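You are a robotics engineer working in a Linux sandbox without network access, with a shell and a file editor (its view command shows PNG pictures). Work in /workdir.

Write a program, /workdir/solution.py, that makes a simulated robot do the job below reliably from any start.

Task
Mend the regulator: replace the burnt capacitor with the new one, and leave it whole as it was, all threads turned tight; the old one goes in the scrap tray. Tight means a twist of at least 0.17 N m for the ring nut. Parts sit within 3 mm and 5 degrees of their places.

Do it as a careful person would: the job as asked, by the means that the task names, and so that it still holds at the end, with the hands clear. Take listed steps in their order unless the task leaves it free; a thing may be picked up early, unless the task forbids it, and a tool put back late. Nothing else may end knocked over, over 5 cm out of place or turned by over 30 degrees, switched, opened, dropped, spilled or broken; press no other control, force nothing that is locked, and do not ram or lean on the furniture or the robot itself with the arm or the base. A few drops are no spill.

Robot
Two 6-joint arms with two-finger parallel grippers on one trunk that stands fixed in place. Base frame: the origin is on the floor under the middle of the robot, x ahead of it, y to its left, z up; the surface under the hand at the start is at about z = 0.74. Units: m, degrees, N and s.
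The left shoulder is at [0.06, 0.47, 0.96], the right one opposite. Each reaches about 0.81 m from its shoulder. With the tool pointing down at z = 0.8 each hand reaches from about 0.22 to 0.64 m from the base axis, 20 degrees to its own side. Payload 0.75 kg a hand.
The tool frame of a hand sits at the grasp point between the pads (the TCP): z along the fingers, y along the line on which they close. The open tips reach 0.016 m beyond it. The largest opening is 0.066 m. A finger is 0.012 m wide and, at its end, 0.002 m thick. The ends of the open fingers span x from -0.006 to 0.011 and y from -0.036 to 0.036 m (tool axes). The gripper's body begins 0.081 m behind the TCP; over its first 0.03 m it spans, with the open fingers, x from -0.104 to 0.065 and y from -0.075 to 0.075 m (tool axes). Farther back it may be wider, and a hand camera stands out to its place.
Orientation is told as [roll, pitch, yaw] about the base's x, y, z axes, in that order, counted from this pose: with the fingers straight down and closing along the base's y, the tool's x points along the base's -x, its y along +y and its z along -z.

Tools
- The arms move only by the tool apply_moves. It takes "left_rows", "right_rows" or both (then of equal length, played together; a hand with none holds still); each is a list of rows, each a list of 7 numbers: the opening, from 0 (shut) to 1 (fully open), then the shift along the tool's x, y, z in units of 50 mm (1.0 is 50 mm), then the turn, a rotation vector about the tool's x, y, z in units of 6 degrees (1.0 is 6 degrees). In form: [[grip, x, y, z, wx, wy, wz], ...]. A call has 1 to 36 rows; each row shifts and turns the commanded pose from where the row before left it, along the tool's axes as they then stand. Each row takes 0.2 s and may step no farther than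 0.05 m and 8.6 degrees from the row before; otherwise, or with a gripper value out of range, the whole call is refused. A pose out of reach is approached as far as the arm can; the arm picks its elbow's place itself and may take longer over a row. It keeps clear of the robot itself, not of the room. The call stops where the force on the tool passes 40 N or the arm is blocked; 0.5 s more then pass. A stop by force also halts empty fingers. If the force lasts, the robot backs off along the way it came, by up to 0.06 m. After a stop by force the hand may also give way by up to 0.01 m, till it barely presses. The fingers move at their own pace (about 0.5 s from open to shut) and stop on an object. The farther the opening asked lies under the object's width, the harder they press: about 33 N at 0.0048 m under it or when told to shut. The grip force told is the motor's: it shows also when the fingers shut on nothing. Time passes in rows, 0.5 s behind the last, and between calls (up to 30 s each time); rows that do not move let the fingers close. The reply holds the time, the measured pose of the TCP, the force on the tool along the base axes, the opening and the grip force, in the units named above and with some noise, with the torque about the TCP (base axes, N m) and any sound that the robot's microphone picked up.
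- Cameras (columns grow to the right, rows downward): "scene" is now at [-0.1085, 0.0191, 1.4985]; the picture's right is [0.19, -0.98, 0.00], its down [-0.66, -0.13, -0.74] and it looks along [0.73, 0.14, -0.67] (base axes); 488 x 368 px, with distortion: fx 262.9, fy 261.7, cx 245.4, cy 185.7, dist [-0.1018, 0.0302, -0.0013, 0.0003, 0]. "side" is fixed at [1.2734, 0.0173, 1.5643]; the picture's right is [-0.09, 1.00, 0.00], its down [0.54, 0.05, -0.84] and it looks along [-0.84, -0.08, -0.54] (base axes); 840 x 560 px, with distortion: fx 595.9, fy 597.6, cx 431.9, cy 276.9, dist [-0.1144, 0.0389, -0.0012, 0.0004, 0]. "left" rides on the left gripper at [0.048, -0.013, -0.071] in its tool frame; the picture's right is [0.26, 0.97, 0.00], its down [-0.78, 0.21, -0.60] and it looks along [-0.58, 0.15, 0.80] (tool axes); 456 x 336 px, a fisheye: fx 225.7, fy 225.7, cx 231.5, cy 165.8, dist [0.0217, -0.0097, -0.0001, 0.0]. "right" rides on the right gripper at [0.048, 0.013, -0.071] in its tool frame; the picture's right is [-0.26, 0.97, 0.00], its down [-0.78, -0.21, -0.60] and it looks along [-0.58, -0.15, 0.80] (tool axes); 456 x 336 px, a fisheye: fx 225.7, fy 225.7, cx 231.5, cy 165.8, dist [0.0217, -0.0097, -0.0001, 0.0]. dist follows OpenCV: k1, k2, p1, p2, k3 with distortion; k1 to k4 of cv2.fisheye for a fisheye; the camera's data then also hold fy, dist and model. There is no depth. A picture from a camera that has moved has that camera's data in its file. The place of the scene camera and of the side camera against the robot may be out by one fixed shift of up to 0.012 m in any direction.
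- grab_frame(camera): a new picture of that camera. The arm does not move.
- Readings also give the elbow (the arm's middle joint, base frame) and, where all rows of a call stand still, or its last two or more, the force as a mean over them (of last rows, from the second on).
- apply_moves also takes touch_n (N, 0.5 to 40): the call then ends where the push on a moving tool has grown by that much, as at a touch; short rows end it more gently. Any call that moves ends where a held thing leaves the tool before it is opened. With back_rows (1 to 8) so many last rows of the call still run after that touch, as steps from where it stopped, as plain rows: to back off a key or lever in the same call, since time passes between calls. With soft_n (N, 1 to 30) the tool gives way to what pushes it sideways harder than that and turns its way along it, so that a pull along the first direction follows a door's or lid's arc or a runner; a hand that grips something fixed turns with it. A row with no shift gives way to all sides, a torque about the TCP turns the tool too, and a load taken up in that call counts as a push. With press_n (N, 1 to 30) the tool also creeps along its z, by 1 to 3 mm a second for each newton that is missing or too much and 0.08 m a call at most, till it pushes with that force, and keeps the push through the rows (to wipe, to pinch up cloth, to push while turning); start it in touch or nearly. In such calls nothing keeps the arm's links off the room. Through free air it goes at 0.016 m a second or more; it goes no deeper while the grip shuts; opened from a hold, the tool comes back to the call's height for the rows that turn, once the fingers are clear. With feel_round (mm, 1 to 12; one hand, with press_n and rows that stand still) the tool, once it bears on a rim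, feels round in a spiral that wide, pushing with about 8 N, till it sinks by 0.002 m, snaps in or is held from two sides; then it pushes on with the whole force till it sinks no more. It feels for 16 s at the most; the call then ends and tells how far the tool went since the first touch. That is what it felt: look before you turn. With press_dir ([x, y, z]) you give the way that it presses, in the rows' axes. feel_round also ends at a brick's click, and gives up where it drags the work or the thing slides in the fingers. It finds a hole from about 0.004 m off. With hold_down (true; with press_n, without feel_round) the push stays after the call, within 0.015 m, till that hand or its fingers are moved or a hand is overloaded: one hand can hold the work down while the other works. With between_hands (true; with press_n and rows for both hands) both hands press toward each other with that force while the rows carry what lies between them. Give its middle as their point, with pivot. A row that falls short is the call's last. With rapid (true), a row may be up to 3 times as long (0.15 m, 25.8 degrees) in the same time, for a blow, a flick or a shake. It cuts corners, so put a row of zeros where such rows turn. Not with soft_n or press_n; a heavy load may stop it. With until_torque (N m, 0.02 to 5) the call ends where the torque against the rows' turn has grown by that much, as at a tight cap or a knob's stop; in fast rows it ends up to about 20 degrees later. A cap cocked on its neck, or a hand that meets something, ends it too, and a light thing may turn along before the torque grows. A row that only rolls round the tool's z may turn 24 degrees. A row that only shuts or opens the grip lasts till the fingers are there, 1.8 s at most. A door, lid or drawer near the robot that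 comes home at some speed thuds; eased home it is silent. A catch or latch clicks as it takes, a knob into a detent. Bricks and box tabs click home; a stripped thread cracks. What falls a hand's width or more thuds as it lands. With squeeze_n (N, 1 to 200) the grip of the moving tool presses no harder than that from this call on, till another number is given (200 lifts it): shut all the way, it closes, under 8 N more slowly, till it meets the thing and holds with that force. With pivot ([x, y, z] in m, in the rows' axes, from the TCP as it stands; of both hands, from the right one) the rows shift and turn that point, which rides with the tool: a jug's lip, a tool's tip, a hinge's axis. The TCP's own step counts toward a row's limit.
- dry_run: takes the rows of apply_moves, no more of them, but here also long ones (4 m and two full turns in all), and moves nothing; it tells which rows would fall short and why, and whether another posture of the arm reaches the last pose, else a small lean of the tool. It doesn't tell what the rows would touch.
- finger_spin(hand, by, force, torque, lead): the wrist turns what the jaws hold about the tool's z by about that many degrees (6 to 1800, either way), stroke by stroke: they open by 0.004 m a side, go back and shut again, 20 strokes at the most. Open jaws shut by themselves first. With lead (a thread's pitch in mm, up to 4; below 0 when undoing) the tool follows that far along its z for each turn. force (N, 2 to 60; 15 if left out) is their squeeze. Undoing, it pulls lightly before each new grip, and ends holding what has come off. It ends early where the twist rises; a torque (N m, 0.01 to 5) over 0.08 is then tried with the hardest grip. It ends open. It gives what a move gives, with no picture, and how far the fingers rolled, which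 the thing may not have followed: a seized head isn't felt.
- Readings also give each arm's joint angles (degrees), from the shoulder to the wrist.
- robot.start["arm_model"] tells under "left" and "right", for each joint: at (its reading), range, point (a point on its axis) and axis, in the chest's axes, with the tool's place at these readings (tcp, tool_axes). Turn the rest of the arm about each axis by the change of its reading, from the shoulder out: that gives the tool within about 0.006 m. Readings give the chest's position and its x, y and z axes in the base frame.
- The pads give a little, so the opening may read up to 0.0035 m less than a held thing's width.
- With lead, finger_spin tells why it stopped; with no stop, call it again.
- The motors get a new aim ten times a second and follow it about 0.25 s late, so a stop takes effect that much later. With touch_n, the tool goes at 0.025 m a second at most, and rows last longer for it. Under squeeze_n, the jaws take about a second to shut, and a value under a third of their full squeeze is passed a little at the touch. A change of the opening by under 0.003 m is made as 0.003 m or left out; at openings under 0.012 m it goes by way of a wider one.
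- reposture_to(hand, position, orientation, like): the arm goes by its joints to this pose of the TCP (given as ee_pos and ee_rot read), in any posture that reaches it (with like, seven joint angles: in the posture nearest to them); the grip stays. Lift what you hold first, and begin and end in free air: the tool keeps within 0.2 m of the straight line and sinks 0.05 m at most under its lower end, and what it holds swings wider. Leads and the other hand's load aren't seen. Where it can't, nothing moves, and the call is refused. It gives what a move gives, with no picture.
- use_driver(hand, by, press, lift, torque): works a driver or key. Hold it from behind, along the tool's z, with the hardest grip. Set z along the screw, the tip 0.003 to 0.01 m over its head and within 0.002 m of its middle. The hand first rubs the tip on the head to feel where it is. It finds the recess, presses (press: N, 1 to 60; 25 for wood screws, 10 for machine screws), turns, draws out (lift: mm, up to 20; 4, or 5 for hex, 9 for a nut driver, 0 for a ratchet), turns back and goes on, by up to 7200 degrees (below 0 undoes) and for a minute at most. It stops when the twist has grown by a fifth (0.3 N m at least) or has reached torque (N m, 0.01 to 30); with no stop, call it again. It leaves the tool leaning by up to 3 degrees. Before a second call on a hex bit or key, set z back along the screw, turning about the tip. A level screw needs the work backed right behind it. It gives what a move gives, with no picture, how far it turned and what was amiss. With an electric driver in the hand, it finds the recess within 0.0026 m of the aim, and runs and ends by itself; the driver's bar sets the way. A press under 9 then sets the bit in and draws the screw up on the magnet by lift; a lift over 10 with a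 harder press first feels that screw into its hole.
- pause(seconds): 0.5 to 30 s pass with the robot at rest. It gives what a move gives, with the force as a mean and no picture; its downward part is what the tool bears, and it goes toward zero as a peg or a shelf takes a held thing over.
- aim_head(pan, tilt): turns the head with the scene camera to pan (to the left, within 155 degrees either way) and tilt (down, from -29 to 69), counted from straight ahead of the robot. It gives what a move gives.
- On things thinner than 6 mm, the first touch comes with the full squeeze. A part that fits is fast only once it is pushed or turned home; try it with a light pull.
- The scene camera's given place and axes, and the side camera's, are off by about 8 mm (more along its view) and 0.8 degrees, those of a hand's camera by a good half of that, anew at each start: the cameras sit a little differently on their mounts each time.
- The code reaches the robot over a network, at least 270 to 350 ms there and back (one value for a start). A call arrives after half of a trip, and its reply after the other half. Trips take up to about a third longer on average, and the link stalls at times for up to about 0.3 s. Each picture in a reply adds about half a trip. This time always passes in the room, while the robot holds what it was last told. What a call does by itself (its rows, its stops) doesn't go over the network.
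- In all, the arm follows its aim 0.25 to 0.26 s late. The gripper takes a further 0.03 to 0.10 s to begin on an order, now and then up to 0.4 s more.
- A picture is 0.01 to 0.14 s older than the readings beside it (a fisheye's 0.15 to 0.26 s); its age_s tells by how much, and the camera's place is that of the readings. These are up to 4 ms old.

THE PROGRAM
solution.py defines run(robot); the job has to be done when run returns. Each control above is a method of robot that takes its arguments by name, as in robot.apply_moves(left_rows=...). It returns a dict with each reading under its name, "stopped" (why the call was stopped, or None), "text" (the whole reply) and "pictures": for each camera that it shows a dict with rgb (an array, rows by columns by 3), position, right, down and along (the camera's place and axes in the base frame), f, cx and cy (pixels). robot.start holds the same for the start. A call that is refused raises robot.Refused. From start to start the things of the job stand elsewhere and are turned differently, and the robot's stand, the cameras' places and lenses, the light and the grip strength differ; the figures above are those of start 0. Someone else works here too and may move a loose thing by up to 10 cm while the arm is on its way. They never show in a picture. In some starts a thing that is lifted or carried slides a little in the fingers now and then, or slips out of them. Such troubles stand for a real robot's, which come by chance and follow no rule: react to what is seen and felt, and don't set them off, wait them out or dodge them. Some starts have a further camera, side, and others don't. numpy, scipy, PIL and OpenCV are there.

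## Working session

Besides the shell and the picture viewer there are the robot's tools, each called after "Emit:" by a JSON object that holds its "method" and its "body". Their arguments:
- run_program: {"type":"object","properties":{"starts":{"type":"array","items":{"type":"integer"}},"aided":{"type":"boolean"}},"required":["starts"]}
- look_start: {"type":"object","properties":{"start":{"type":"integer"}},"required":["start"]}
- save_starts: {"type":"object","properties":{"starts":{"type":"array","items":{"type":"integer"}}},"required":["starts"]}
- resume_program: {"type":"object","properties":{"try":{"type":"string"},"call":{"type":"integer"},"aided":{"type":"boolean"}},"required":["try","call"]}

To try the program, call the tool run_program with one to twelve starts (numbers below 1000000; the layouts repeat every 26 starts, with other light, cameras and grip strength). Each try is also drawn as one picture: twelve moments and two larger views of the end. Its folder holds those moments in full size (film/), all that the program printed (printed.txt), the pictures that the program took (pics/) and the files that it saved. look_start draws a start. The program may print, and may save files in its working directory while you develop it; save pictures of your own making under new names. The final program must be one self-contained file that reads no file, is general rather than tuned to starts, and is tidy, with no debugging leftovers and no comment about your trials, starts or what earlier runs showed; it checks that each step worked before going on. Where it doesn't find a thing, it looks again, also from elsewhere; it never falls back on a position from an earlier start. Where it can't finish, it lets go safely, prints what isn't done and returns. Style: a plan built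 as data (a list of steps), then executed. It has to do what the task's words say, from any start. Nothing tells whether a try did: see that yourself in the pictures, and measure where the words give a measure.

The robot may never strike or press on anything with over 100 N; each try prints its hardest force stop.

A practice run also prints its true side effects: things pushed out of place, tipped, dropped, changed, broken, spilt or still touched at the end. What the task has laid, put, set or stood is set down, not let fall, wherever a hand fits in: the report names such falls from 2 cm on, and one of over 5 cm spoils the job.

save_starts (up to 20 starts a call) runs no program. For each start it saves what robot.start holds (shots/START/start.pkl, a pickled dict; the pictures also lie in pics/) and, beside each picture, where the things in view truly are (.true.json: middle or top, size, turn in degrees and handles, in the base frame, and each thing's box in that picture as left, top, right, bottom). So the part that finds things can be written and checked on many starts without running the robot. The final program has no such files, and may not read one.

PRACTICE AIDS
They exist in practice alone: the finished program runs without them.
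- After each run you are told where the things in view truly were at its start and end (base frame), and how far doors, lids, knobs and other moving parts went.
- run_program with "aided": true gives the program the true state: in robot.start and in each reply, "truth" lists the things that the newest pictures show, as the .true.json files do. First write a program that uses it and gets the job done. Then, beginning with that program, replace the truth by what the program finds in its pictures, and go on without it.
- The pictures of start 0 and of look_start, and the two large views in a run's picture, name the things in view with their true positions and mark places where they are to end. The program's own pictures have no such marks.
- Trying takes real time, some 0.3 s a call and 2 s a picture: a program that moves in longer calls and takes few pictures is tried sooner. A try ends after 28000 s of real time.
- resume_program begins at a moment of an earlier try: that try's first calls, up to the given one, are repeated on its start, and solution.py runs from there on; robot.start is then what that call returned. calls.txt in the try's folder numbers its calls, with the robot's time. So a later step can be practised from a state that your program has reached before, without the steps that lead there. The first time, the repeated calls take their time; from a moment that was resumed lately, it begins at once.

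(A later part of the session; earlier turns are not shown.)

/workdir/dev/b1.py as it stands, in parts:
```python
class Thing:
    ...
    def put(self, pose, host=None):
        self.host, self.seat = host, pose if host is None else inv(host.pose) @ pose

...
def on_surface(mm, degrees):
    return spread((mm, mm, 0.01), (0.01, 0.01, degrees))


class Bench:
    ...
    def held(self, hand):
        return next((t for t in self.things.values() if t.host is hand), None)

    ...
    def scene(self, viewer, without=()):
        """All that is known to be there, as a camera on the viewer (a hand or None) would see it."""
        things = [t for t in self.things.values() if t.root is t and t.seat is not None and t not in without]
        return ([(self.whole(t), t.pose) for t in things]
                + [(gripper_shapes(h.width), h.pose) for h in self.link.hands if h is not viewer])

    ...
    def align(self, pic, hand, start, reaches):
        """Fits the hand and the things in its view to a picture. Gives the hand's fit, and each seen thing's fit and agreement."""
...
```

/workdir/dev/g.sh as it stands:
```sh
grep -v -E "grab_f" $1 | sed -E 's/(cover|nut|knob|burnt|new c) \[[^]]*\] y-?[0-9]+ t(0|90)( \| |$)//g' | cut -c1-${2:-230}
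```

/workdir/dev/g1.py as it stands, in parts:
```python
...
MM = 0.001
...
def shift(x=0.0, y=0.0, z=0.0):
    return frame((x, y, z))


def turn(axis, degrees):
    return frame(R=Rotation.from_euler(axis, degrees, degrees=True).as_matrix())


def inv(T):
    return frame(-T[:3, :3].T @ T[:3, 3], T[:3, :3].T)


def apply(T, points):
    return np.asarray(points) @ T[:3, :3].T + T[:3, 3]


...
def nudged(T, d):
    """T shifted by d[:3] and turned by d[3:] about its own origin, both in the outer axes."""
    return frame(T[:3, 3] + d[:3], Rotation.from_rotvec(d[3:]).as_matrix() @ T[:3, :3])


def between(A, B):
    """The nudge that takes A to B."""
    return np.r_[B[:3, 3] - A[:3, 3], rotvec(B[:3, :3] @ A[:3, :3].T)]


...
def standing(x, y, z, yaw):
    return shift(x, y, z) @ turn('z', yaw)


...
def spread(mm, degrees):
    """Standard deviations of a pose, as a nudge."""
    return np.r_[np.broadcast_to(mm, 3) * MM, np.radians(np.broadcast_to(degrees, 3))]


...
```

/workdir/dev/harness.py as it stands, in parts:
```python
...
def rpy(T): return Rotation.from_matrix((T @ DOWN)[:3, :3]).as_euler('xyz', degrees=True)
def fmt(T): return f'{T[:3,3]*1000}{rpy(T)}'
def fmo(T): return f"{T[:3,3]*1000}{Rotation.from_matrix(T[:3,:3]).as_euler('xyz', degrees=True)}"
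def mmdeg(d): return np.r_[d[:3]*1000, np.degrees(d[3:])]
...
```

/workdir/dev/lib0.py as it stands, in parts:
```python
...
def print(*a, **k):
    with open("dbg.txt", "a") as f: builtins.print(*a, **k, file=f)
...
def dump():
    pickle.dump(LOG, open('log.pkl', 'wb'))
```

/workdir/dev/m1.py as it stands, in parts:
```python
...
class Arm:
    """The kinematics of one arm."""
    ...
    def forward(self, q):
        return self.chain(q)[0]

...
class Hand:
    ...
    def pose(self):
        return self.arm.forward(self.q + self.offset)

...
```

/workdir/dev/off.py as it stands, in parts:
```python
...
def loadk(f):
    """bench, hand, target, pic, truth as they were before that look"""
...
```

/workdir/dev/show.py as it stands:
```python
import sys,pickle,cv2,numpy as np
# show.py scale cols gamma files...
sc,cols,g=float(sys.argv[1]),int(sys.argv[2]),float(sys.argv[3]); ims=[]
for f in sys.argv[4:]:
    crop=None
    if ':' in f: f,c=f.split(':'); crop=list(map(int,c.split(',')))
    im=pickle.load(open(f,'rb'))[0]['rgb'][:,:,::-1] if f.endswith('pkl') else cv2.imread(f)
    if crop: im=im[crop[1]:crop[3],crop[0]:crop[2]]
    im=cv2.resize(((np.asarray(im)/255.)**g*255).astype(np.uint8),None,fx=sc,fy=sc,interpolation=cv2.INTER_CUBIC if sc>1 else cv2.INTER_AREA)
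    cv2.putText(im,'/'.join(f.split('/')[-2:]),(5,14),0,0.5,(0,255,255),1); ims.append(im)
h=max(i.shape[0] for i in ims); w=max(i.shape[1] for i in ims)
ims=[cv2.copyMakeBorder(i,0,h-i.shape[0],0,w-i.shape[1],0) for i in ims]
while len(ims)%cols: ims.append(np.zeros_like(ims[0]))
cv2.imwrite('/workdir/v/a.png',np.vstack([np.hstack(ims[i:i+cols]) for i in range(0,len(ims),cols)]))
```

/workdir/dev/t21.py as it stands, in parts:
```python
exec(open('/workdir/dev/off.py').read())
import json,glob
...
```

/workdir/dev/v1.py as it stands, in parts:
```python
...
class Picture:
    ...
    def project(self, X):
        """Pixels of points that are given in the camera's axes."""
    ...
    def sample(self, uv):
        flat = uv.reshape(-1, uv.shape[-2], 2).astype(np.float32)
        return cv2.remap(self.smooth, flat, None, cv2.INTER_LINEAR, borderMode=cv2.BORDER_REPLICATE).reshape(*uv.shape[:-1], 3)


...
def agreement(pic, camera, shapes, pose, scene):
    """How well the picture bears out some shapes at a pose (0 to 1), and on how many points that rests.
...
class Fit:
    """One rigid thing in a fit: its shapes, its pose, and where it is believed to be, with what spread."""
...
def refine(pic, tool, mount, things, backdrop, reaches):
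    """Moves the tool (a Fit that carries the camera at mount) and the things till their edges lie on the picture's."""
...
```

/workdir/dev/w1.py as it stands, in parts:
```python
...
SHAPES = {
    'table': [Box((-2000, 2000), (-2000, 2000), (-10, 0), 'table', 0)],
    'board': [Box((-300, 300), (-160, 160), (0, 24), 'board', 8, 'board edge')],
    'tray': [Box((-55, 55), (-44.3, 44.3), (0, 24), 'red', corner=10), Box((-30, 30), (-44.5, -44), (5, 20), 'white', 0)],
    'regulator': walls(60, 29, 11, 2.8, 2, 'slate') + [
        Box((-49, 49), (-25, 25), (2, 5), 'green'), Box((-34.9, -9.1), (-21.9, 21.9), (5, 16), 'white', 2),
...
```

View /workdir/v/a.png

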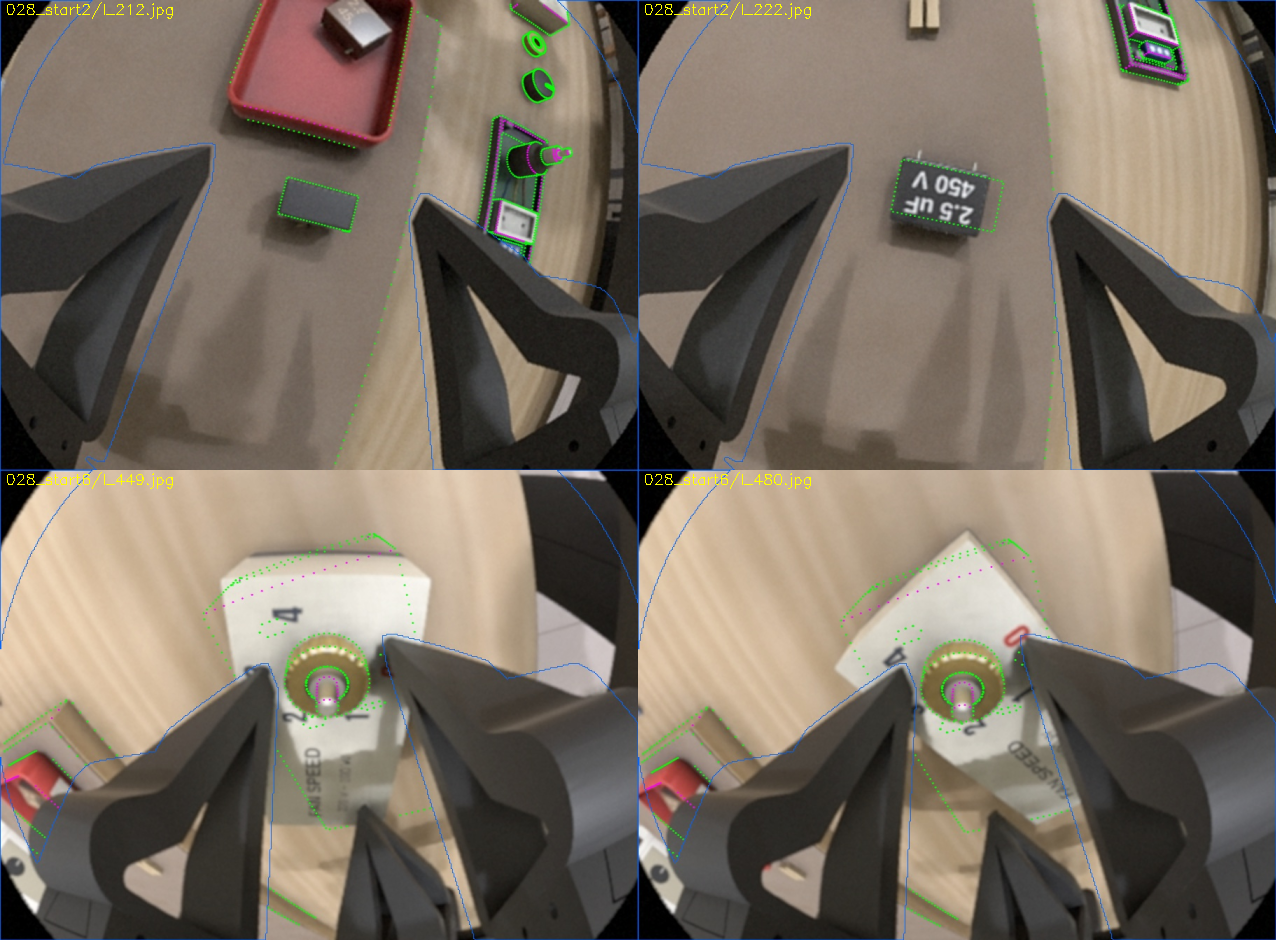

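```bash
cd /workdir; sh dev/g.sh runs/028_start6/dbg.txt 200 | awk '/^#369/{p=1} /^#443/{p=0} p' | sed -E 's/cover seat[^|]*\| new c seat[^|]*\|//; s/apply_ t=[0-9.]+//' | cut -c1-150; sed -n '/^#3[67][0-9] /p' runs/028_start6/dbg.txt | head -2;  head -5 runs/028_start6/calls.txt
```

```text
#369  R9 [311.2 -56.1 801.3][ -0.3  -0.5 -88. ] F[ -7.  -11.7   0.6] T[ 36 -26  -2] w23.4 g33 until_torque=0.08  
#370  R1 [311.1 -56.  801.2][ -0.3  -0.5 -88.1] F[4.4 7.1 0.2] T[-20   6  -2] w23.4 g33   
#371  R1 [311.2 -55.6 801.2][ -0.2  -0.4 -88.1] F[5.5 5.9 0.6] T[-21  23  -4] w37.4 g0   
#372  R9 [317.6 -60.5 799.8][ 0.3  0.3 81.1] F[-0.1 -2.8  0.3] T[ 50  24 -40] w37.8 g1   
#373  R4 [304.6 -50.1 801.5][-0.1 -0.6 90. ] F[ 7.4 13.9 -5.8] T[-22  22  -4] w37.4 g0   
#374  R4 [310.9 -53.9 802.6][-0.3  0.1 86.4] F[-6.4 -9.   1.6] T[  8 -16   6] w37.4 g0   
#375  R4 [311.  -53.3 801.3][ 0.1 -0.1 86.2] F[-0.5  0.8  5.3] T[-12   6   8] w37.4 g0   
#376  R1 [311.  -53.2 801. ][ 0.2 -0.2 86.2] F[1.9 3.9 6.4] T[-33  -6   7] w23.4 g34   
#377  R9 [307.4 -50.8 801. ][ 0.3 -0.3 83.3] F[0.5 3.2 1.9] T[-8 -2 -6] w23.4 g33 until_torque=0.08 STOP stopped in row 2 (right hand): the torque gre
#378  R1 [308.  -51.3 801.4][ 0.1 -0.2 83.8] F[-2.3 -3.1 -1.8] T[ 7 32 -9] w23.4 g33   
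#379  R1 [308.2 -51.6 801.9][ 0.1 -0.1 83.9] F[-3.9 -6.2 -1.5] T[ 30 -10  -6] w37.4 g0   
     T:  nut seat[0 0 1] y23 t0 | regul [305 -38 740] y-90 t0
     look right regulator False {'board': 0.62, 'tray': 0.68} off [ 6.1 10.1 -0.8 -2.1  0.2  0.3] rel [-0.   0.6 -0.6  0.2  0.  -0.3] err [ 6.2 11.7  
#381  R4 [312.1 -53.4 800.7][-0.1 -0.2 86. ] F[ 5.3 10.4 -1.2] T[-26  11  -1] w37.4 g0   
#382  R4 [311.6 -55.9 800.4][-0.2 -0.3 86. ] F[ 6.6 11.  -5.5] T[ 26 -12  -6] w37.4 g0   
#383  R1 [311.3 -56.4 800.5][-0.1 -0.2 86. ] F[2.8 4.7 0.8] T[ 27 -12  -6] w23.4 g33   
#384  R1 [311.1 -56.5 800.5][-0.1 -0.2 80.6] F[ 6.8 10.9 -0.3] T[-24   9   7] w23.4 g32   
#385  R1 [311.1 -56.6 800.5][ 0.  -0.2 74.6] F[ 3.7  7.  -0.3] T[  5 -16   8] w23.4 g33   
#386  R1 [311.1 -56.7 800.6][ 0.1 -0.3 68.6] F[ 4.2  7.4 -0.2] T[-21   6   6] w23.4 g33   
#387  R1 [311.2 -56.9 800.6][-0.  -0.2 62.4] F[ 4.1  6.6 -0.3] T[-14   6   2] w23.4 g33   
#388  R1 [311.2 -57.  800.6][ 0.1 -0.2 56.2] F[ 5.2  7.3 -0.1] T[-13   8   3] w23.4 g33   
#389  R1 [311.  -57.  800.6][ 0.1 -0.2 50.6] F[5.5 7.3 0.7] T[-14  13   1] w23.4 g33   
#390  R1 [310.8 -57.  800.6][ 0.1 -0.2 44.6] F[3.8 7.9 0.5] T[-13   6   1] w23.4 g33   
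#391  R1 [310.6 -57.  800.5][ 0.2 -0.1 38.5] F[2.6 4.4 0.6] T[-2 -6  3] w23.4 g33   
#392  R1 [310.7 -56.9 800.6][ 0.2 -0.2 32.4] F[3.1 6.4 0.3] T[-13   3   7] w23.4 g33   
#393  R1 [310.7 -57.  800.6][ 0.2 -0.1 26.3] F[ 0.9  4.1 -0.1] T[-6 -1  2] w23.4 g33   
#394  R1 [310.6 -57.  800.6][ 0.2 -0.1 26.1] F[-2.7 -3.4  0. ] T[ 13 -12  -3] w23.4 g33   
#395  R1 [310.7 -56.9 800.8][ 0.2 -0.1 26. ] F[ 0.4  0.7 -2.5] T[-22  20  -2] w37.4 g0   
#396  R3 [311.5 -56.9 801.3][-0.2 -0.3 85.1] F[ 3.6  6.  -3.6] T[-23  16   2] w37.4 g0   
     T:  nut seat[0 1 1] y-32 t0 | regul [310 -40 740] y-93 t0
     look right regulator True {'board': 0.67, 'tray': 0.67, 'regul': 0.72} off [ 4.7  9.7 -0.3 -1.8  0.2  0.5] rel [-0.  -1.   0.4  0.1  0.2  5.3] er
#398  R4 [311.4 -54.5 802.2][ 0.1 -0.  81.8] F[ -7.3 -11.2   2.8] T[ 35 -32  11] w37.4 g0   
#399  R4 [311.2 -53.2 801. ][-0.2 -0.3 80.8] F[1.9 4.4 5.2] T[35  4  7] w37.4 g0   
#400  R4 [310.9 -53.1 800.6][-0.3 -0.5 80.8] F[ 6.2 11.6  1.5] T[19 -1  8] w37.4 g0   
#401  R1 [310.3 -53.4 800.8][-0.4 -0.6 80.9] F[ 6.1 14.2  0.7] T[-12  14  13] w23.4 g33   
#402  R9 [306.9 -51.6 800.7][-0.1 -0.8 76.9] F[-1.6 -1.5 -0.7] T[ 17  27 -14] w23.4 g33 until_torque=0.08 STOP stopped in row 2 (right hand): the torq
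#403  R1 [307.1 -51.5 800.7][-0.2 -0.8 77.3] F[4.1 5.9 3.7] T[-27  50  -5] w23.4 g33   
#404  R1 [307.  -51.8 800.7][-0.2 -0.8 77.4] F[-3.3 -4.8  1.1] T[ 29 -17  -5] w37.4 g0   
     T:  nut seat[ 0 -1  1] y-33 t0 | regul [308 -38 740] y-96 t0
     look right regulator False {'board': 0.63, 'tray': 0.58} off [ 5.1 10.1 -0.7 -2.   0.2  0.4] rel [-0.5  0.7 -0.3  0.  -0.1 -0.2] err [ 5.3 11.   
#406  R4 [311.7 -53.8 800.4][-0.2 -0.5 80.7] F[-1.1 -0.7  0.6] T[ 30 -22  -3] w37.4 g0   
#407  R4 [310.9 -54.6 800.6][-0.  -0.2 80.8] F[-0.8  0.5  3. ] T[ 41 -16  -4] w37.4 g0   
#408  R1 [310.7 -54.7 800.7][ 0.1 -0.2 80.9] F[-1.4 -0.2  2.3] T[ 46 -22  -7] w23.4 g33   
#409  R1 [307.1 -53.2 800.7][ 0.2 -0.  77.3] F[-2.9 -1.9  1.6] T[ 64 -31   6] w23.4 g33   
#410  R1 [307.7 -55.1 800.5][ 0.2  0.3 70.2] F[2.6 6.2 6.5] T[-23  33   2] w23.4 g33   
#411  R1 [307.8 -55.1 800.5][ 0.2  0.4 63.9] F[1.9 5.4 5.7] T[-21  36   1] w23.4 g33   
#412  R1 [307.8 -55.  800.5][ 0.1  0.3 58. ] F[2.5 5.9 6.5] T[-19  43   3] w23.4 g33   
#413  R1 [307.9 -55.  800.4][ 0.1  0.3 52.2] F[3.1 6.4 5.6] T[-18  36   5] w23.4 g32   
#414  R1 [307.9 -55.1 800.4][ 0.2  0.3 46.1] F[-2.2 -1.5  2.6] T[ 11 -31   9] w23.4 g33   
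#415  R1 [308.  -55.  800.4][ 0.1  0.3 40. ] F[2.6 5.8 5.9] T[-16  33   4] w23.4 g33   
#416  R1 [308.  -55.1 800.4][ 0.1  0.3 34.1] F[2.3 4.8 5.4] T[-22  22   4] w23.4 g33   
#417  R1 [307.4 -55.9 800.3][-0.1  0.5 28.1] F[-5.2 -7.   2.7] T[23 -4  7] w23.4 g34   
#418  R1 [307.4 -55.8 800.3][-0.2  0.5 22.1] F[-2.3 -1.2  4.9] T[-1 25  3] w23.4 g33   
#419  R1 [307.5 -55.9 800.4][-0.2  0.5 22.1] F[-4.9 -7.7 -2.1] T[ 35 -13   3] w23.4 g33   
#420  R1 [308.4 -56.3 800.5][-0.   0.6 21.7] F[-0.1  1.8 -0.6] T[-32  11   3] w37.4 g0   
#421  R3 [309.7 -57.3 801.1][ 0.2  0.6 80. ] F[-0.3 -2.2 -1.3] T[-3 10 -3] w37.4 g0   
     T:  nut seat[0 0 0] y-89 t0 | regul [308 -40 740] y-97 t0
     look right regulator True {'board': 0.67, 'tray': 0.63, 'regul': 0.69} off [ 6.2  9.4 -0.4 -1.8  0.5  0.7] rel [ 0.1  3.5  0.1 -0.3  0.1  4.2] er
#423  R4 [309.4 -55.7 800.4][ 0.2 -0.  76.9] F[ 6.8 13.3 -5.6] T[-16  17   0] w37.4 g0   
#424  R1 [309.3 -55.7 800.6][ 0.2 -0.  76.9] F[ 7.5 12.3 -0.1] T[-22  20  -2] w23.8 g33   
#425  R9 [308.5 -56.1 800. ][  0.    0.2 -97.8] F[ 6.2 11.1  0.2] T[-2 -1  4] w23.8 g34 until_torque=0.08  
#426  R1 [308.8 -55.2 801.4][  0.    0.2 -97.9] F[-2.6 -4.8  0.2] T[29 -6 -2] w23.8 g33   
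#427  R1 [309.  -54.2 801.9][ -0.1   0.5 -97.8] F[ 0.9  0.8 -5.3] T[13  6 -5] w36.7 g0   
#428  R9 [310.4 -54.2 802.5][-0.2 -0.6 76.2] F[ 5.   8.1 -4.4] T[-22  21  -4] w36.7 g0   
#429  R4 [308.8 -55.6 800.6][ 0. -0. 77.] F[-2.1 -4.2  2.5] T[ 26 -15  -1] w36.7 g0   
#430  R1 [308.9 -55.7 800.5][ 0. -0. 77.] F[3.1 3.4 6. ] T[-24  22   6] w23.4 g33   
#431  R9 [306.5 -54.8 800.4][ -0.2  -0.1 -96.9] F[-3.8 -6.3  3.7] T[ 14 -12  12] w23.4 g33 until_torque=0.08  
#432  R1 [306.5 -54.8 800.4][ -0.1  -0.1 -97.1] F[4.7 8.  2.1] T[-33  27  -1] w23.4 g32   
#433  R1 [306.9 -54.5 800.3][ -0.1   0.  -97.3] F[ 4.   7.9 -0.4] T[-21  19  -3] w37.4 g0   
#434  R9 [307.  -55.6 799.7][ 0.2 -0.  75.7] F[ 1.2  2.4 -1.9] T[24 -2 -7] w37.4 g0   
#435  R4 [307.4 -56.5 799.8][ 0.2  0.1 77.2] F[-4.8 -6.9 -0.4] T[19 -8  0] w37.4 g0   
#436  R1 [307.5 -56.4 799.9][ 0.2  0.1 77.2] F[-1.6 -2.8  0.8] T[ 8 -4 -4] w23.4 g33   
#437  R9 [305.8 -54.3 800.4][ -0.1  -0.1 -96.9] F[-0.5 -0.6  0.7] T[-14  22  10] w23.4 g33 until_torque=0.08  
#438  R1 [305.8 -54.4 800.4][ -0.1  -0.1 -97.3] F[-5.8 -7.6  0.2] T[23  0  0] w23.4 g33   
#439  R1 [307.6 -55.3 800.5][ -0.1  -0.1 -97.6] F[-3.1 -6.8  0.2] T[17 -3 -1] w37.4 g0   
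#440  R9 [308.6 -55.7 800.7][-0.   0.1 75.5] F[-2.9 -5.7 -1.1] T[21 -2 -6] w37.4 g0   
     T:  nut seat[0 0 0] y102 t0 | regul [303 -37 740] y-91 t0
     look right regulator True {'board': 0.62, 'tray': 0.38, 'regul': 0.68} off [ 9.5  9.3  0.6 -2.   0.9  0.8] rel [ 2.3  2.6  1.  -0.5 -0.2 -6. ] er
#442  R5 [310.3 -56.8 799.3][ 0.1  0.4 83. ] F[3.7 6.1 1.6] T[-20  19  -6] w37.4 g0   
#360 apply_ t=692.5 R4 [311.8 -55.4 801.8][ 0.  -0.  86.2] F[-3.4 -4.8  1.2] T[-1  4 -3] w36.7 g0   
#361 apply_ t=693.7 R1 [311.8 -55.4 801.8][-0.2  0.1 86.1] F[-2.  -5.2  1.8] T[23 19 -3] w23.4 g33   
1 1.9 s apply_moves
2 5.6 s apply_moves
3 7.6 s apply_moves
4 11.3 s apply_moves
5 12.8 s aim_head
```

```bash
cd /workdir; cat > dev/t30.py <<'EOF'
exec(open('/workdir/dev/off.py').read())
import glob
out=[]
for run in sys.argv[1:]:
  for f in sorted(glob.glob(f'/workdir/runs/{run}/k_*.pkl')):
    b,hand,target,pic,tp=loadk(f)
    if target.name not in tp: continue
    rel=inv(target.pose)@hand.pose
    for n,t in b.things.items():
        if t.host is None and n!='table':
            if n in tp: t.put(tp[n]); t.sigma=on_surface(0.3,0.3) if n not in('board','tray') else on_surface(.01,.01)
            else: t.seat=None
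    hand.looks=0
    best=None
    for h in b.link.hands:
        if h is not hand and b.held(h): b.held(h).put(np.eye(4)); 
    for st in (target.pose@rel, hand.pose):
        hand.belief=lambda: Fit(None,st,spread(30,10))
        r=b.align(pic,hand,st,(22,14,9,5,3,2,2))
        if best is None or sum(r[2].values())>sum(best[2].values()): best=r
    tool,fits,sc=best
    if sum(sc.values())<0.9 : continue
    out.append((run,f[-7:-4],hand.side,hand.q.copy(),tool.pose,tool.error,hand.mount,{t.name[:4]:round(s,2) for t,s in sc.items()},b.held(hand) is not None))
    print(run,f[-7:-4],hand.side,fmt(tool.pose),mmdeg(between(hand.read,tool.pose)),mmdeg(tool.error),out[-1][-2],flush=True)
pickle.dump(out,open('/workdir/dev/true028.pkl','wb'))
EOF
python dev/t30.py 028_start1 028_start2 028_start6 | cut -c1-200 | awk 'NR%4==0'
```

```text
028_start1 036 right [317.3 -50.4 872.9][  1.9  12.2 -88.1] [ 1.3  0.6 -3.6 -2.1 -1.8  1.2] [0.7 0.5 0.7 0.3 0.4 0.1] {'boar': 0.82, 'tray': 0.43, 'regu': 0.79}
028_start1 060 right [317.5 -58.6 824. ][ -1.    0.2 -91.1] [ 2.3 -0.7 -3.  -1.6 -1.8  1.4] [0.5 0.4 0.3 0.2 0.4 0.1] {'boar': 0.71, 'regu': 0.75, 'knob': 0.7}
028_start1 132 right [315.3 -61.3 808.8][ 0.1 -0.4 85. ] [ 1.7  0.3 -2.5 -1.6 -1.7  1.6] [0.3 0.3 0.3 0.1 0.2 0.1] {'boar': 0.66, 'regu': 0.72, 'new ': 0.52}
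028_start1 176 right [313.8 -35.9 808.2][ -0.    0.5 -93.4] [ 1.8 -0.3 -3.  -1.7 -2.2  1.5] [0.4 0.4 0.2 0.1 0.4 0.1] {'boar': 0.73, 'regu': 0.59, 'nut': 0.81, 'knob': 0.72}
028_start1 209 right [ 406.2 -242.4  859.6][   0.    33.8 -131.3] [-4.   3.7 -3.6 -1.6 -0.6  2.2] [0.4 0.3 0.4 0.1 0.2 0.1] {'boar': 0.42, 'tray': 0.66, 'regu': 0.63, 'cove': 0.66, 'new ': 0.65}
028_start1 230 right [314.9 -28.8 795.4][  1.5  35.2 -93.2] [-5.4  0.3 -5.6 -0.7 -1.6  2.3] [0.3 0.4 0.4 0.3 0.3 0.2] {'boar': 0.65, 'regu': 0.54, 'knob': 0.53}
028_start1 269 right [310.7 -24.4 837.4][ -1.3  -2.5 -92.1] [  8.2   5.8 -13.4  -5.   -0.2   0.6] [3.  3.3 5.7 1.6 1.1 0.4] {'boar': 0.85, 'nut': 0.73}
028_start1 293 right [253.6   2.2 945.2][ -2.6  -0.8 -90.7] [ 6.4 14.1 -2.7 -3.5 -1.6 -0. ] [5.6 6.8 4.7 1.6 1.4 0.5] {'boar': 0.72, 'tray': 0.37}
028_start2 010 left [491.5 165.1 855.9][ 0.1  9.7 89.9] [ 0.8  2.   0.4 -0.8  0.7 -0.5] [0.4 0.3 0.3 0.1 0.2 0.1] {'boar': 0.8, 'regu': 0.93}
028_start2 042 right [319.2 -56.1 837. ][ -0.1  16.6 -89.4] [ 0.6 -5.7 -5.1 -1.2 -2.   5.8] [0.7 1.  1.  1.  0.4 0.3] {'boar': 0.95, 'tray': 0.38, 'regu': 0.34}
028_start2 086 right [318.6 -48.1 803.5][ 0.4  0.3 87.8] [ 3.1 -3.  -2.3 -2.6 -1.4  4.9] [0.3 0.3 0.2 0.2 0.1 0.2] {'boar': 0.88, 'tray': 0.52, 'regu': 0.74}
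028_start2 158 right [319.  -54.2 830.4][ -0.2   0.2 -89.8] [ 3.5 -3.8 -2.6 -2.2 -1.4  4.9] [0.4 0.5 0.4 0.2 0.2 0.2] {'boar': 0.95, 'tray': 0.55, 'regu': 0.58, 'knob': 0.8}
028_start2 188 left [286.3 -26.5 803.7][-0.1 46.3 75.1] [ 4.4  1.5  0.9 -0.5 -0.3  0.2] [0.4 0.4 0.3 0.2 0.3 0.2] {'boar': 0.86, 'regu': 0.66, 'knob': 0.77}
028_start2 202 right [472.1 -95.8 856.8][   0.2   34.6 -129.9] [-3.3  2.3 -5.2 -3.5 -2.2  4.8] [0.4 0.5 0.4 0.2 0.2 0.1] {'boar': 0.66, 'tray': 0.81, 'regu': 0.7, 'nut': 0.72, 'knob': 0.81, 'new ': 0.
028_start6 032 left [305.4 -27.4 841.3][ 5.7 49.4 96.2] [-0.6  2.7 -4.4  0.4  5.1  6.1] [0.5 0.6 0.3 0.4 0.2 0.2] {'boar': 0.83, 'regu': 0.77}
028_start6 060 right [309.8 -62.  858.3][ -0.8   0.4 -84.1] [ 2.4 -5.2 -0.5 -2.2  0.2  1.6] [0.5 0.5 0.5 0.3 0.2 0.2] {'boar': 0.82, 'regu': 0.78, 'knob': 0.77}
028_start6 112 right [307.7 -66.2 805.7][ 0.2 -0.3 90.3] [ 2.2 -3.5  0.1 -2.1  0.6  1.4] [0.3 0.3 0.2 0.1 0.1 0.2] {'boar': 0.54, 'tray': 0.57, 'regu': 0.73}
028_start6 177 right [308.2 -44.2 847.9][ -0.3   0.1 -87.8] [ 3.8 -5.2 -0.3 -2.1  0.4  1.4] [0.5 0.4 0.3 0.2 0.2 0.1] {'boar': 0.77, 'regu': 0.67, 'nut': 0.78, 'knob': 0.71}
028_start6 204 right [308.8 -45.1 837.7][  1.2  33.  -88.5] [-2.5  0.1 -2.7 -0.6  0.7  2.9] [0.5 0.5 0.4 0.2 0.2 0.1] {'boar': 0.89, 'tray': 0.64, 'regu': 0.54, 'nut': 0.73, 'knob': 0.72}
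028_start6 223 left [534.7  90.9 863.6][ 0.3 35.5 91.1] [-1.1  1.3 -1.4 -0.5  3.1  7.6] [0.4 0.5 0.7 0.3 0.2 0.1] {'boar': 0.69, 'tray': 0.58, 'regu': 0.52, 'new ': 0.52}
028_start6 244 left [306.2  -7.3 826.5][ 0.7 35.2 92. ] [ 0.2 -0.  -1.5  0.2  3.5  7.5] [0.5 0.6 0.5 0.3 0.2 0.2] {'boar': 0.69, 'regu': 0.54, 'knob': 0.71}
028_start6 273 right [308.  -42.1 832.1][ -0.8   0.5 -86.8] [ 2.8 -4.9 -0.1 -1.9  0.3  1.7] [0.4 0.4 0.3 0.1 0.2 0.1] {'boar': 0.69, 'regu': 0.64, 'nut': 0.77, 'knob': 0.74}
028_start6 293 right [309.4 -73.1 829. ][ 0.4 -1.7 86.9] [ 2.  -4.1 -0.7 -1.6  0.4  1.2] [0.4 0.5 0.4 0.3 0.1 0.1] {'tray': 0.69, 'regu': 0.55}
028_start6 366 right [310.3 -70.7 800.8][ 0.2  0.  85.5] [ 2.4 -3.6 -0.2 -2.1  0.7  1.6] [0.3 0.3 0.3 0.1 0.1 0.1] {'boar': 0.38, 'tray': 0.63, 'regu': 0.68}
028_start6 422 right [306.5 -70.6 801.3][ 0.7  0.6 81. ] [ 2.2 -3.4 -0.3 -1.9  0.7  1.4] [0.3 0.3 0.2 0.1 0.2 0.1] {'boar': 0.47, 'tray': 0.51, 'regu': 0.69}
028_start6 480 right [298.4 -64.2 800.4][-0.1  0.5 82.2] [ 2.2 -3.8  0.4 -2.2  0.6  1.3] [0.3 0.4 0.3 0.1 0.1 0.1] {'boar': 0.36, 'tray': 0.64, 'regu': 0.71}
028_start6 507 right [298.3 -69.4 860.1][  0.5  14.5 -81.7] [ 1.  -3.5 -1.6 -1.9  0.5  1.8] [0.6 1.1 0.9 0.7 0.3 0.2] {'boar': 0.86, 'tray': 0.6, 'regu': 0.67}
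028_start6 527 left [288.8 -32.5 834.1][-0.3 10.2 99.5] [-2.3 -2.6 -1.6 -1.   0.6  7.9] [0.4 0.4 0.3 0.2 0.2 0.3] {'boar': 0.89, 'regu': 0.84}
```

```bash
cd /workdir; cat > dev/t31.py <<'EOF'
exec(open('/workdir/dev/off.py').read())
from scipy.optimize import least_squares
D=pickle.load(open('/workdir/dev/true028.pkl','rb'))
start=pickle.load(open('/workdir/shots/0/start.pkl','rb'))
np.set_printoptions(precision=2)
for run in sorted({d[0] for d in D}):
  for side in('left','right'):
    arm=Arm(start,side); S=[d for d in D if d[0]==run and d[2]==side and d[5][:3].max()<0.0015 and max(d[7].values())>0.6 and len(d[7])>1]
    def res(x): return np.array([mmdeg(between(arm.forward(d[3]+np.radians(x[:6]))@(nudged(np.eye(4),np.r_[x[6:9]*MM,np.radians(x[9:])]) if len(x)>6 else np.eye(4)),d[4])) for d in S])
    for n in (6,12):
        w=np.r_[[1.]*3,[2.5]*3]
        r=least_squares(lambda x:np.r_[(res(x)*w).ravel(),x[:6]/np.array([1,1,1,4,4,4.]),x[6:]/np.r_[1,1,1,.4,.4,.4][:len(x)-6]],np.zeros(n),loss='soft_l1',f_scale=1.5)
        R=res(r.x); print(run,side,len(S),r.x,'rms',np.sqrt((R**2).mean(0)),'max',abs(R).max(0))
EOF
python dev/t31.py
```

```text
028_start1 left 6 [-0.46  0.35 -0.06  0.49  0.09 -0.29] rms [ 3.16  2.53 10.05  0.35  0.45  0.28] max [ 7.28  5.93 24.58  0.46  0.7   0.63]
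028_start1 left 6 [-0.38  0.46 -0.25  0.63  0.16 -0.27 -1.15 -0.22 -0.56  0.03 -0.3   0.  ] rms [ 2.96  2.49 10.    0.3   0.47  0.27] max [ 7.03  5.79 24.47  0.6   0.69  0.63]
028_start1 right 21 [ 0.84  0.48 -0.3  -2.93 -0.1   0.8 ] rms [0.57 0.64 0.86 0.31 0.33 0.13] max [1.5  1.13 2.15 0.74 0.66 0.3 ]
028_start1 right 21 [ 0.84  0.63 -0.46 -2.88  0.04  0.75 -0.36 -0.   -0.63 -0.23 -0.05  0.01] rms [0.59 0.57 0.81 0.27 0.28 0.11] max [1.64 1.32 2.22 0.63 0.59 0.24]
028_start2 left 6 [-0.62 -0.    0.14  1.17  0.2  -1.54] rms [0.43 0.39 0.43 0.24 0.22 0.1 ] max [0.86 0.76 0.68 0.41 0.52 0.2 ]
028_start2 left 6 [-0.57  0.01  0.11  1.15  0.13 -1.47 -0.33 -0.09 -0.23 -0.14 -0.01  0.01] rms [0.44 0.38 0.32 0.23 0.2  0.05] max [0.87 0.64 0.44 0.43 0.44 0.12]
028_start2 right 16 [ 0.51  0.78 -0.89 -2.97  1.33 -2.96] rms [0.51 1.12 0.51 0.46 0.28 0.21] max [1.13 3.18 1.04 1.11 0.66 0.52]
028_start2 right 16 [ 0.53  1.05 -1.02 -2.97  1.28 -2.93 -0.27  0.06 -1.91 -0.05 -0.01 -0.03] rms [0.44 0.91 0.42 0.44 0.27 0.2 ] max [1.08 2.8  0.78 1.21 0.67 0.54]
028_start6 left 15 [ 0.32 -0.24  0.73 -0.19 -1.57  8.2 ] rms [1.02 1.54 0.66 0.3  0.4  0.32] max [1.93 3.19 0.94 0.75 0.7  0.74]
028_start6 left 15 [ 0.08  0.01  0.25 -0.03 -1.43  7.92 -1.12  3.24  0.12  0.31 -0.09 -0.05] rms [0.57 0.67 0.62 0.28 0.13 0.18] max [1.19 1.52 1.04 0.56 0.31 0.33]
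028_start6 right 36 [-0.23  0.76 -1.37 -0.82  2.59 -1.17] rms [0.61 0.92 0.71 0.72 0.2  0.28] max [1.72 2.09 2.03 3.91 0.53 1.22]
028_start6 right 36 [-0.22  0.86 -1.4  -0.82  2.57 -1.16 -0.6  -0.02 -0.73 -0.1  -0.   -0.01] rms [0.48 0.81 0.63 0.73 0.16 0.28] max [1.28 2.54 2.11 3.95 0.41 1.19]
```

```bash
cd /workdir; ls runs/028_start6/k_2[1-5]* runs/028_start1/k_2[0-3]* | tr '\n' ' '; python dev/show.py 3 3 0.7 runs/028_start2/k_222.pkl:150,80,290,200 runs/028_start2/k_214.pkl:150,160,290,280 runs/028_start2/k_212.pkl:190,0,330,120 runs/028_start1/k_216.pkl:150,60,290,180 runs/028_start1/k_228.pkl:150,60,290,180 runs/028_start1/k_241.pkl:170,0,310,120 2>&1 | tail -1; grep -o '"name": "[a-z ]*capacitor[^}]*}' shots/0/pics/*side.true.json | cut -c1-600; python - <<'EOF'
import pickle
t=pickle.load(open('/workdir/runs/028_start2/k_222.pkl','rb'))[-1]
for x in t:
    if 'capac' in x['name']: print(x)
EOF
```

```text
runs/028_start1/k_201.pkl runs/028_start1/k_209.pkl runs/028_start1/k_220.pkl runs/028_start1/k_222.pkl runs/028_start1/k_228.pkl runs/028_start1/k_230.pkl runs/028_start1/k_239.pkl runs/028_start6/k_211.pkl runs/028_start6/k_213.pkl runs/028_start6/k_223.pkl runs/028_start6/k_225.pkl runs/028_start6/k_232.pkl runs/028_start6/k_234.pkl runs/028_start6/k_244.pkl runs/028_start6/k_246.pkl runs/028_start6/k_248.pkl runs/028_start6/k_250.pkl runs/028_start6/k_258.pkl FileNotFoundError: [Errno 2] No such file or directory: 'runs/028_start1/k_216.pkl'
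"name": "new capacitor", "centre": [0.427, 0.075, 0.781], "size": [0.018, 0.036, 0.031], "yaw": -90.0, "tilt": 0, "foot_top_z": [0.766, 0.797], "box": [498, 370, 508, 393]}
{'name': 'new capacitor', 'centre': [0.472, 0.117, 0.773], 'size': [0.018, 0.036, 0.031], 'yaw': 78.0, 'tilt': 90, 'foot_top_z': [0.764, 0.782]}
{'name': 'burnt capacitor', 'centre': [0.481, -0.089, 0.777], 'size': [0.018, 0.036, 0.031], 'yaw': -104.0, 'tilt': 90, 'foot_top_z': [0.768, 0.786]}
```

```bash
cd /workdir; python dev/show.py 3 3 0.6 runs/028_start2/k_222.pkl:150,80,290,200 runs/028_start2/k_214.pkl:150,160,290,280 runs/028_start2/k_212.pkl:190,0,330,120 runs/028_start1/k_220.pkl:130,30,270,150 runs/028_start1/k_239.pkl:130,30,270,150 runs/028_start1/k_241.pkl:170,0,310,120  runs/028_start1/k_209.pkl:130,0,270,120 runs/028_start6/k_223.pkl:130,70,270,190 runs/028_start6/k_232.pkl:150,70,290,190
```

```text
(no output)
```

View /workdir/v/a.png

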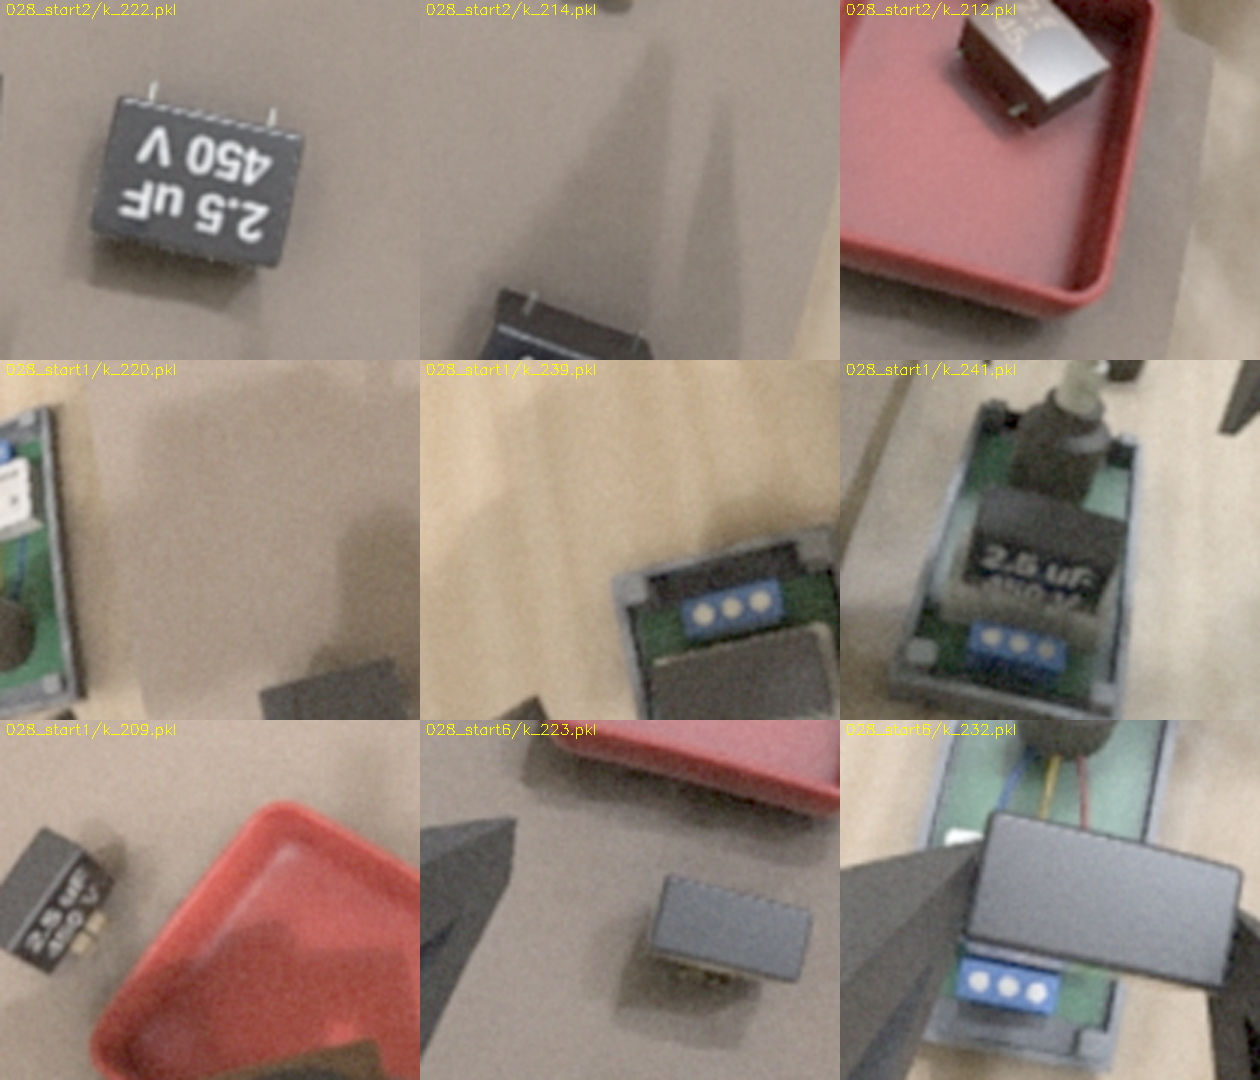

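```bash
cd /workdir; mkdir -p old; cp dev/{g1,v1,f1,m1,w1,b1,j1,harness,off}.py old/; python - <<'EOF'
exec(open('/workdir/dev/off.py').read())
start=pickle.load(open('/workdir/shots/0/start.pkl','rb'))
for s in('left','right'): print(s,np.degrees(Arm(start,s).range).T)
D=pickle.load(open('/workdir/dev/true028.pkl','rb'))
for d in D[::7]: print(d[0][-1],d[1],d[2],np.degrees(d[3]),rpy(d[4]))
# label template
b,hand,target,pic,tp=loadk('/workdir/runs/028_start2/k_222.pkl')
LY=shift(.018,0,.009)@turn('y',-90)
cam=hand.pose@hand.mount
fit=Fit(SHAPES['new capacitor'],standing(.471,.112,.764,-105)@LY,on_surface(10,10)); eye=Fit(None,cam,spread((.01,.01,5),.7))
refine(pic,eye,np.eye(4),[fit],b.scene(hand,[target]),(12,8,5,3,2,2))
print(agreement(pic,eye.pose,fit.shapes,fit.pose,b.scene(hand,[target])+[(fit.shapes,fit.pose)]),fmo(fit.pose@inv(LY)))
z,y=np.mgrid[28.5:7:-1.,-15.5:16:1.]
uv=pic.project(apply(inv(eye.pose)@fit.pose,np.stack([9+0*y,y,z],-1)*MM))
g=pic.sample(uv).mean(-1)
for r in g: print(''.join('#' if v>(g.max()+g.min())/2.15 else '.' for v in r))
EOF
```

```text
left [[-175. -104.    2. -175. -105. -175.]
 [ 175.   70.  178.  175.  126.  175.]]
right [[-175. -104.    2. -175. -105. -175.]
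 [ 175.   70.  178.  175.  126.  175.]]
1 008 left [ 46.5  48.3  45.3   6.6  79.6 135.6] [ 0.3  9.2 90.1]
1 060 right [ 56.8  35.2  83.7   3.8  61.1 147.4] [ -1.    0.2 -91.1]
1 174 right [ 58.8  36.   76.6   3.1  66.7 151.9] [  0.3   0.3 -93.1]
1 222 right [ 30.3  29.2 103.   52.9  38.   84.5] [  1.1  34.3 -91.7]
1 272 left [ 49.1  29.1 110.2  88.2  31.4  60. ] [ 1.6 48.5 88.4]
2 010 left [ 32.8  37.6  73.7   8.   63.6 119.8] [ 0.1  9.7 89.9]
2 067 right [ 57.8  38.7  82.1   3.6  57.5 -27.3] [ 0.3 -0.7 88.3]
2 169 right [ 59.3  42.   75.2   3.4  61.9 152.7] [ -0.6  -0.2 -90.2]
2 212 left [ 37.6  43.9  67.2  34.2  50.9 112.1] [ 0.6 35.1 92.1]
6 060 right [ 58.3  30.7  84.8   2.1  62.6 143. ] [ -0.8   0.4 -84.1]
6 168 right [ 58.4  31.4  89.1   0.8  56.9 146.6] [  0.4   0.6 -87.2]
6 211 right [ 40.5  45.2  66.6  12.6  34.1 162.3] [  -1.4   34.2 -129.3]
6 246 left [ 43.6  30.5 120.3 111.   41.3  27.4] [ 2.7 55.7 93.8]
6 293 right [ 57.6  31.   90.6   2.   55.5 -29.2] [ 0.4 -1.7 86.9]
6 405 right [ 59.   34.9  89.9   1.   52.7 -18.6] [ 3.2 -0.5 79.3]
6 495 right [ 53.5  17.3 117.7  19.6  46.5  71.2] [  0.4  14.1 -29.1]
6 541 left [ 24.3  45.   65.8  10.5  66.5 100.7] [-0.4 10.1 88.6]
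(0.5201300240459197, 82) [470.7 116.9 764. ][   0.    -0.  -104.7]
................................
................................
................................
................................
...####....####.........#####...
...####...####..........####....
.....##...####....##.##.##......
....###....####...##.########...
...###.......##...##.#######....
..#####.#######...########......
...####.##.###.....####.#.......
................................
................................
................................
......##.####..###....##..##....
.....###.####.#####...##..##....
.....########.##.##...##.###....
....####.#######.##....####.....
....#####...####.##....####.....
....###############....###......
.......#.####..###......##......
................................
```

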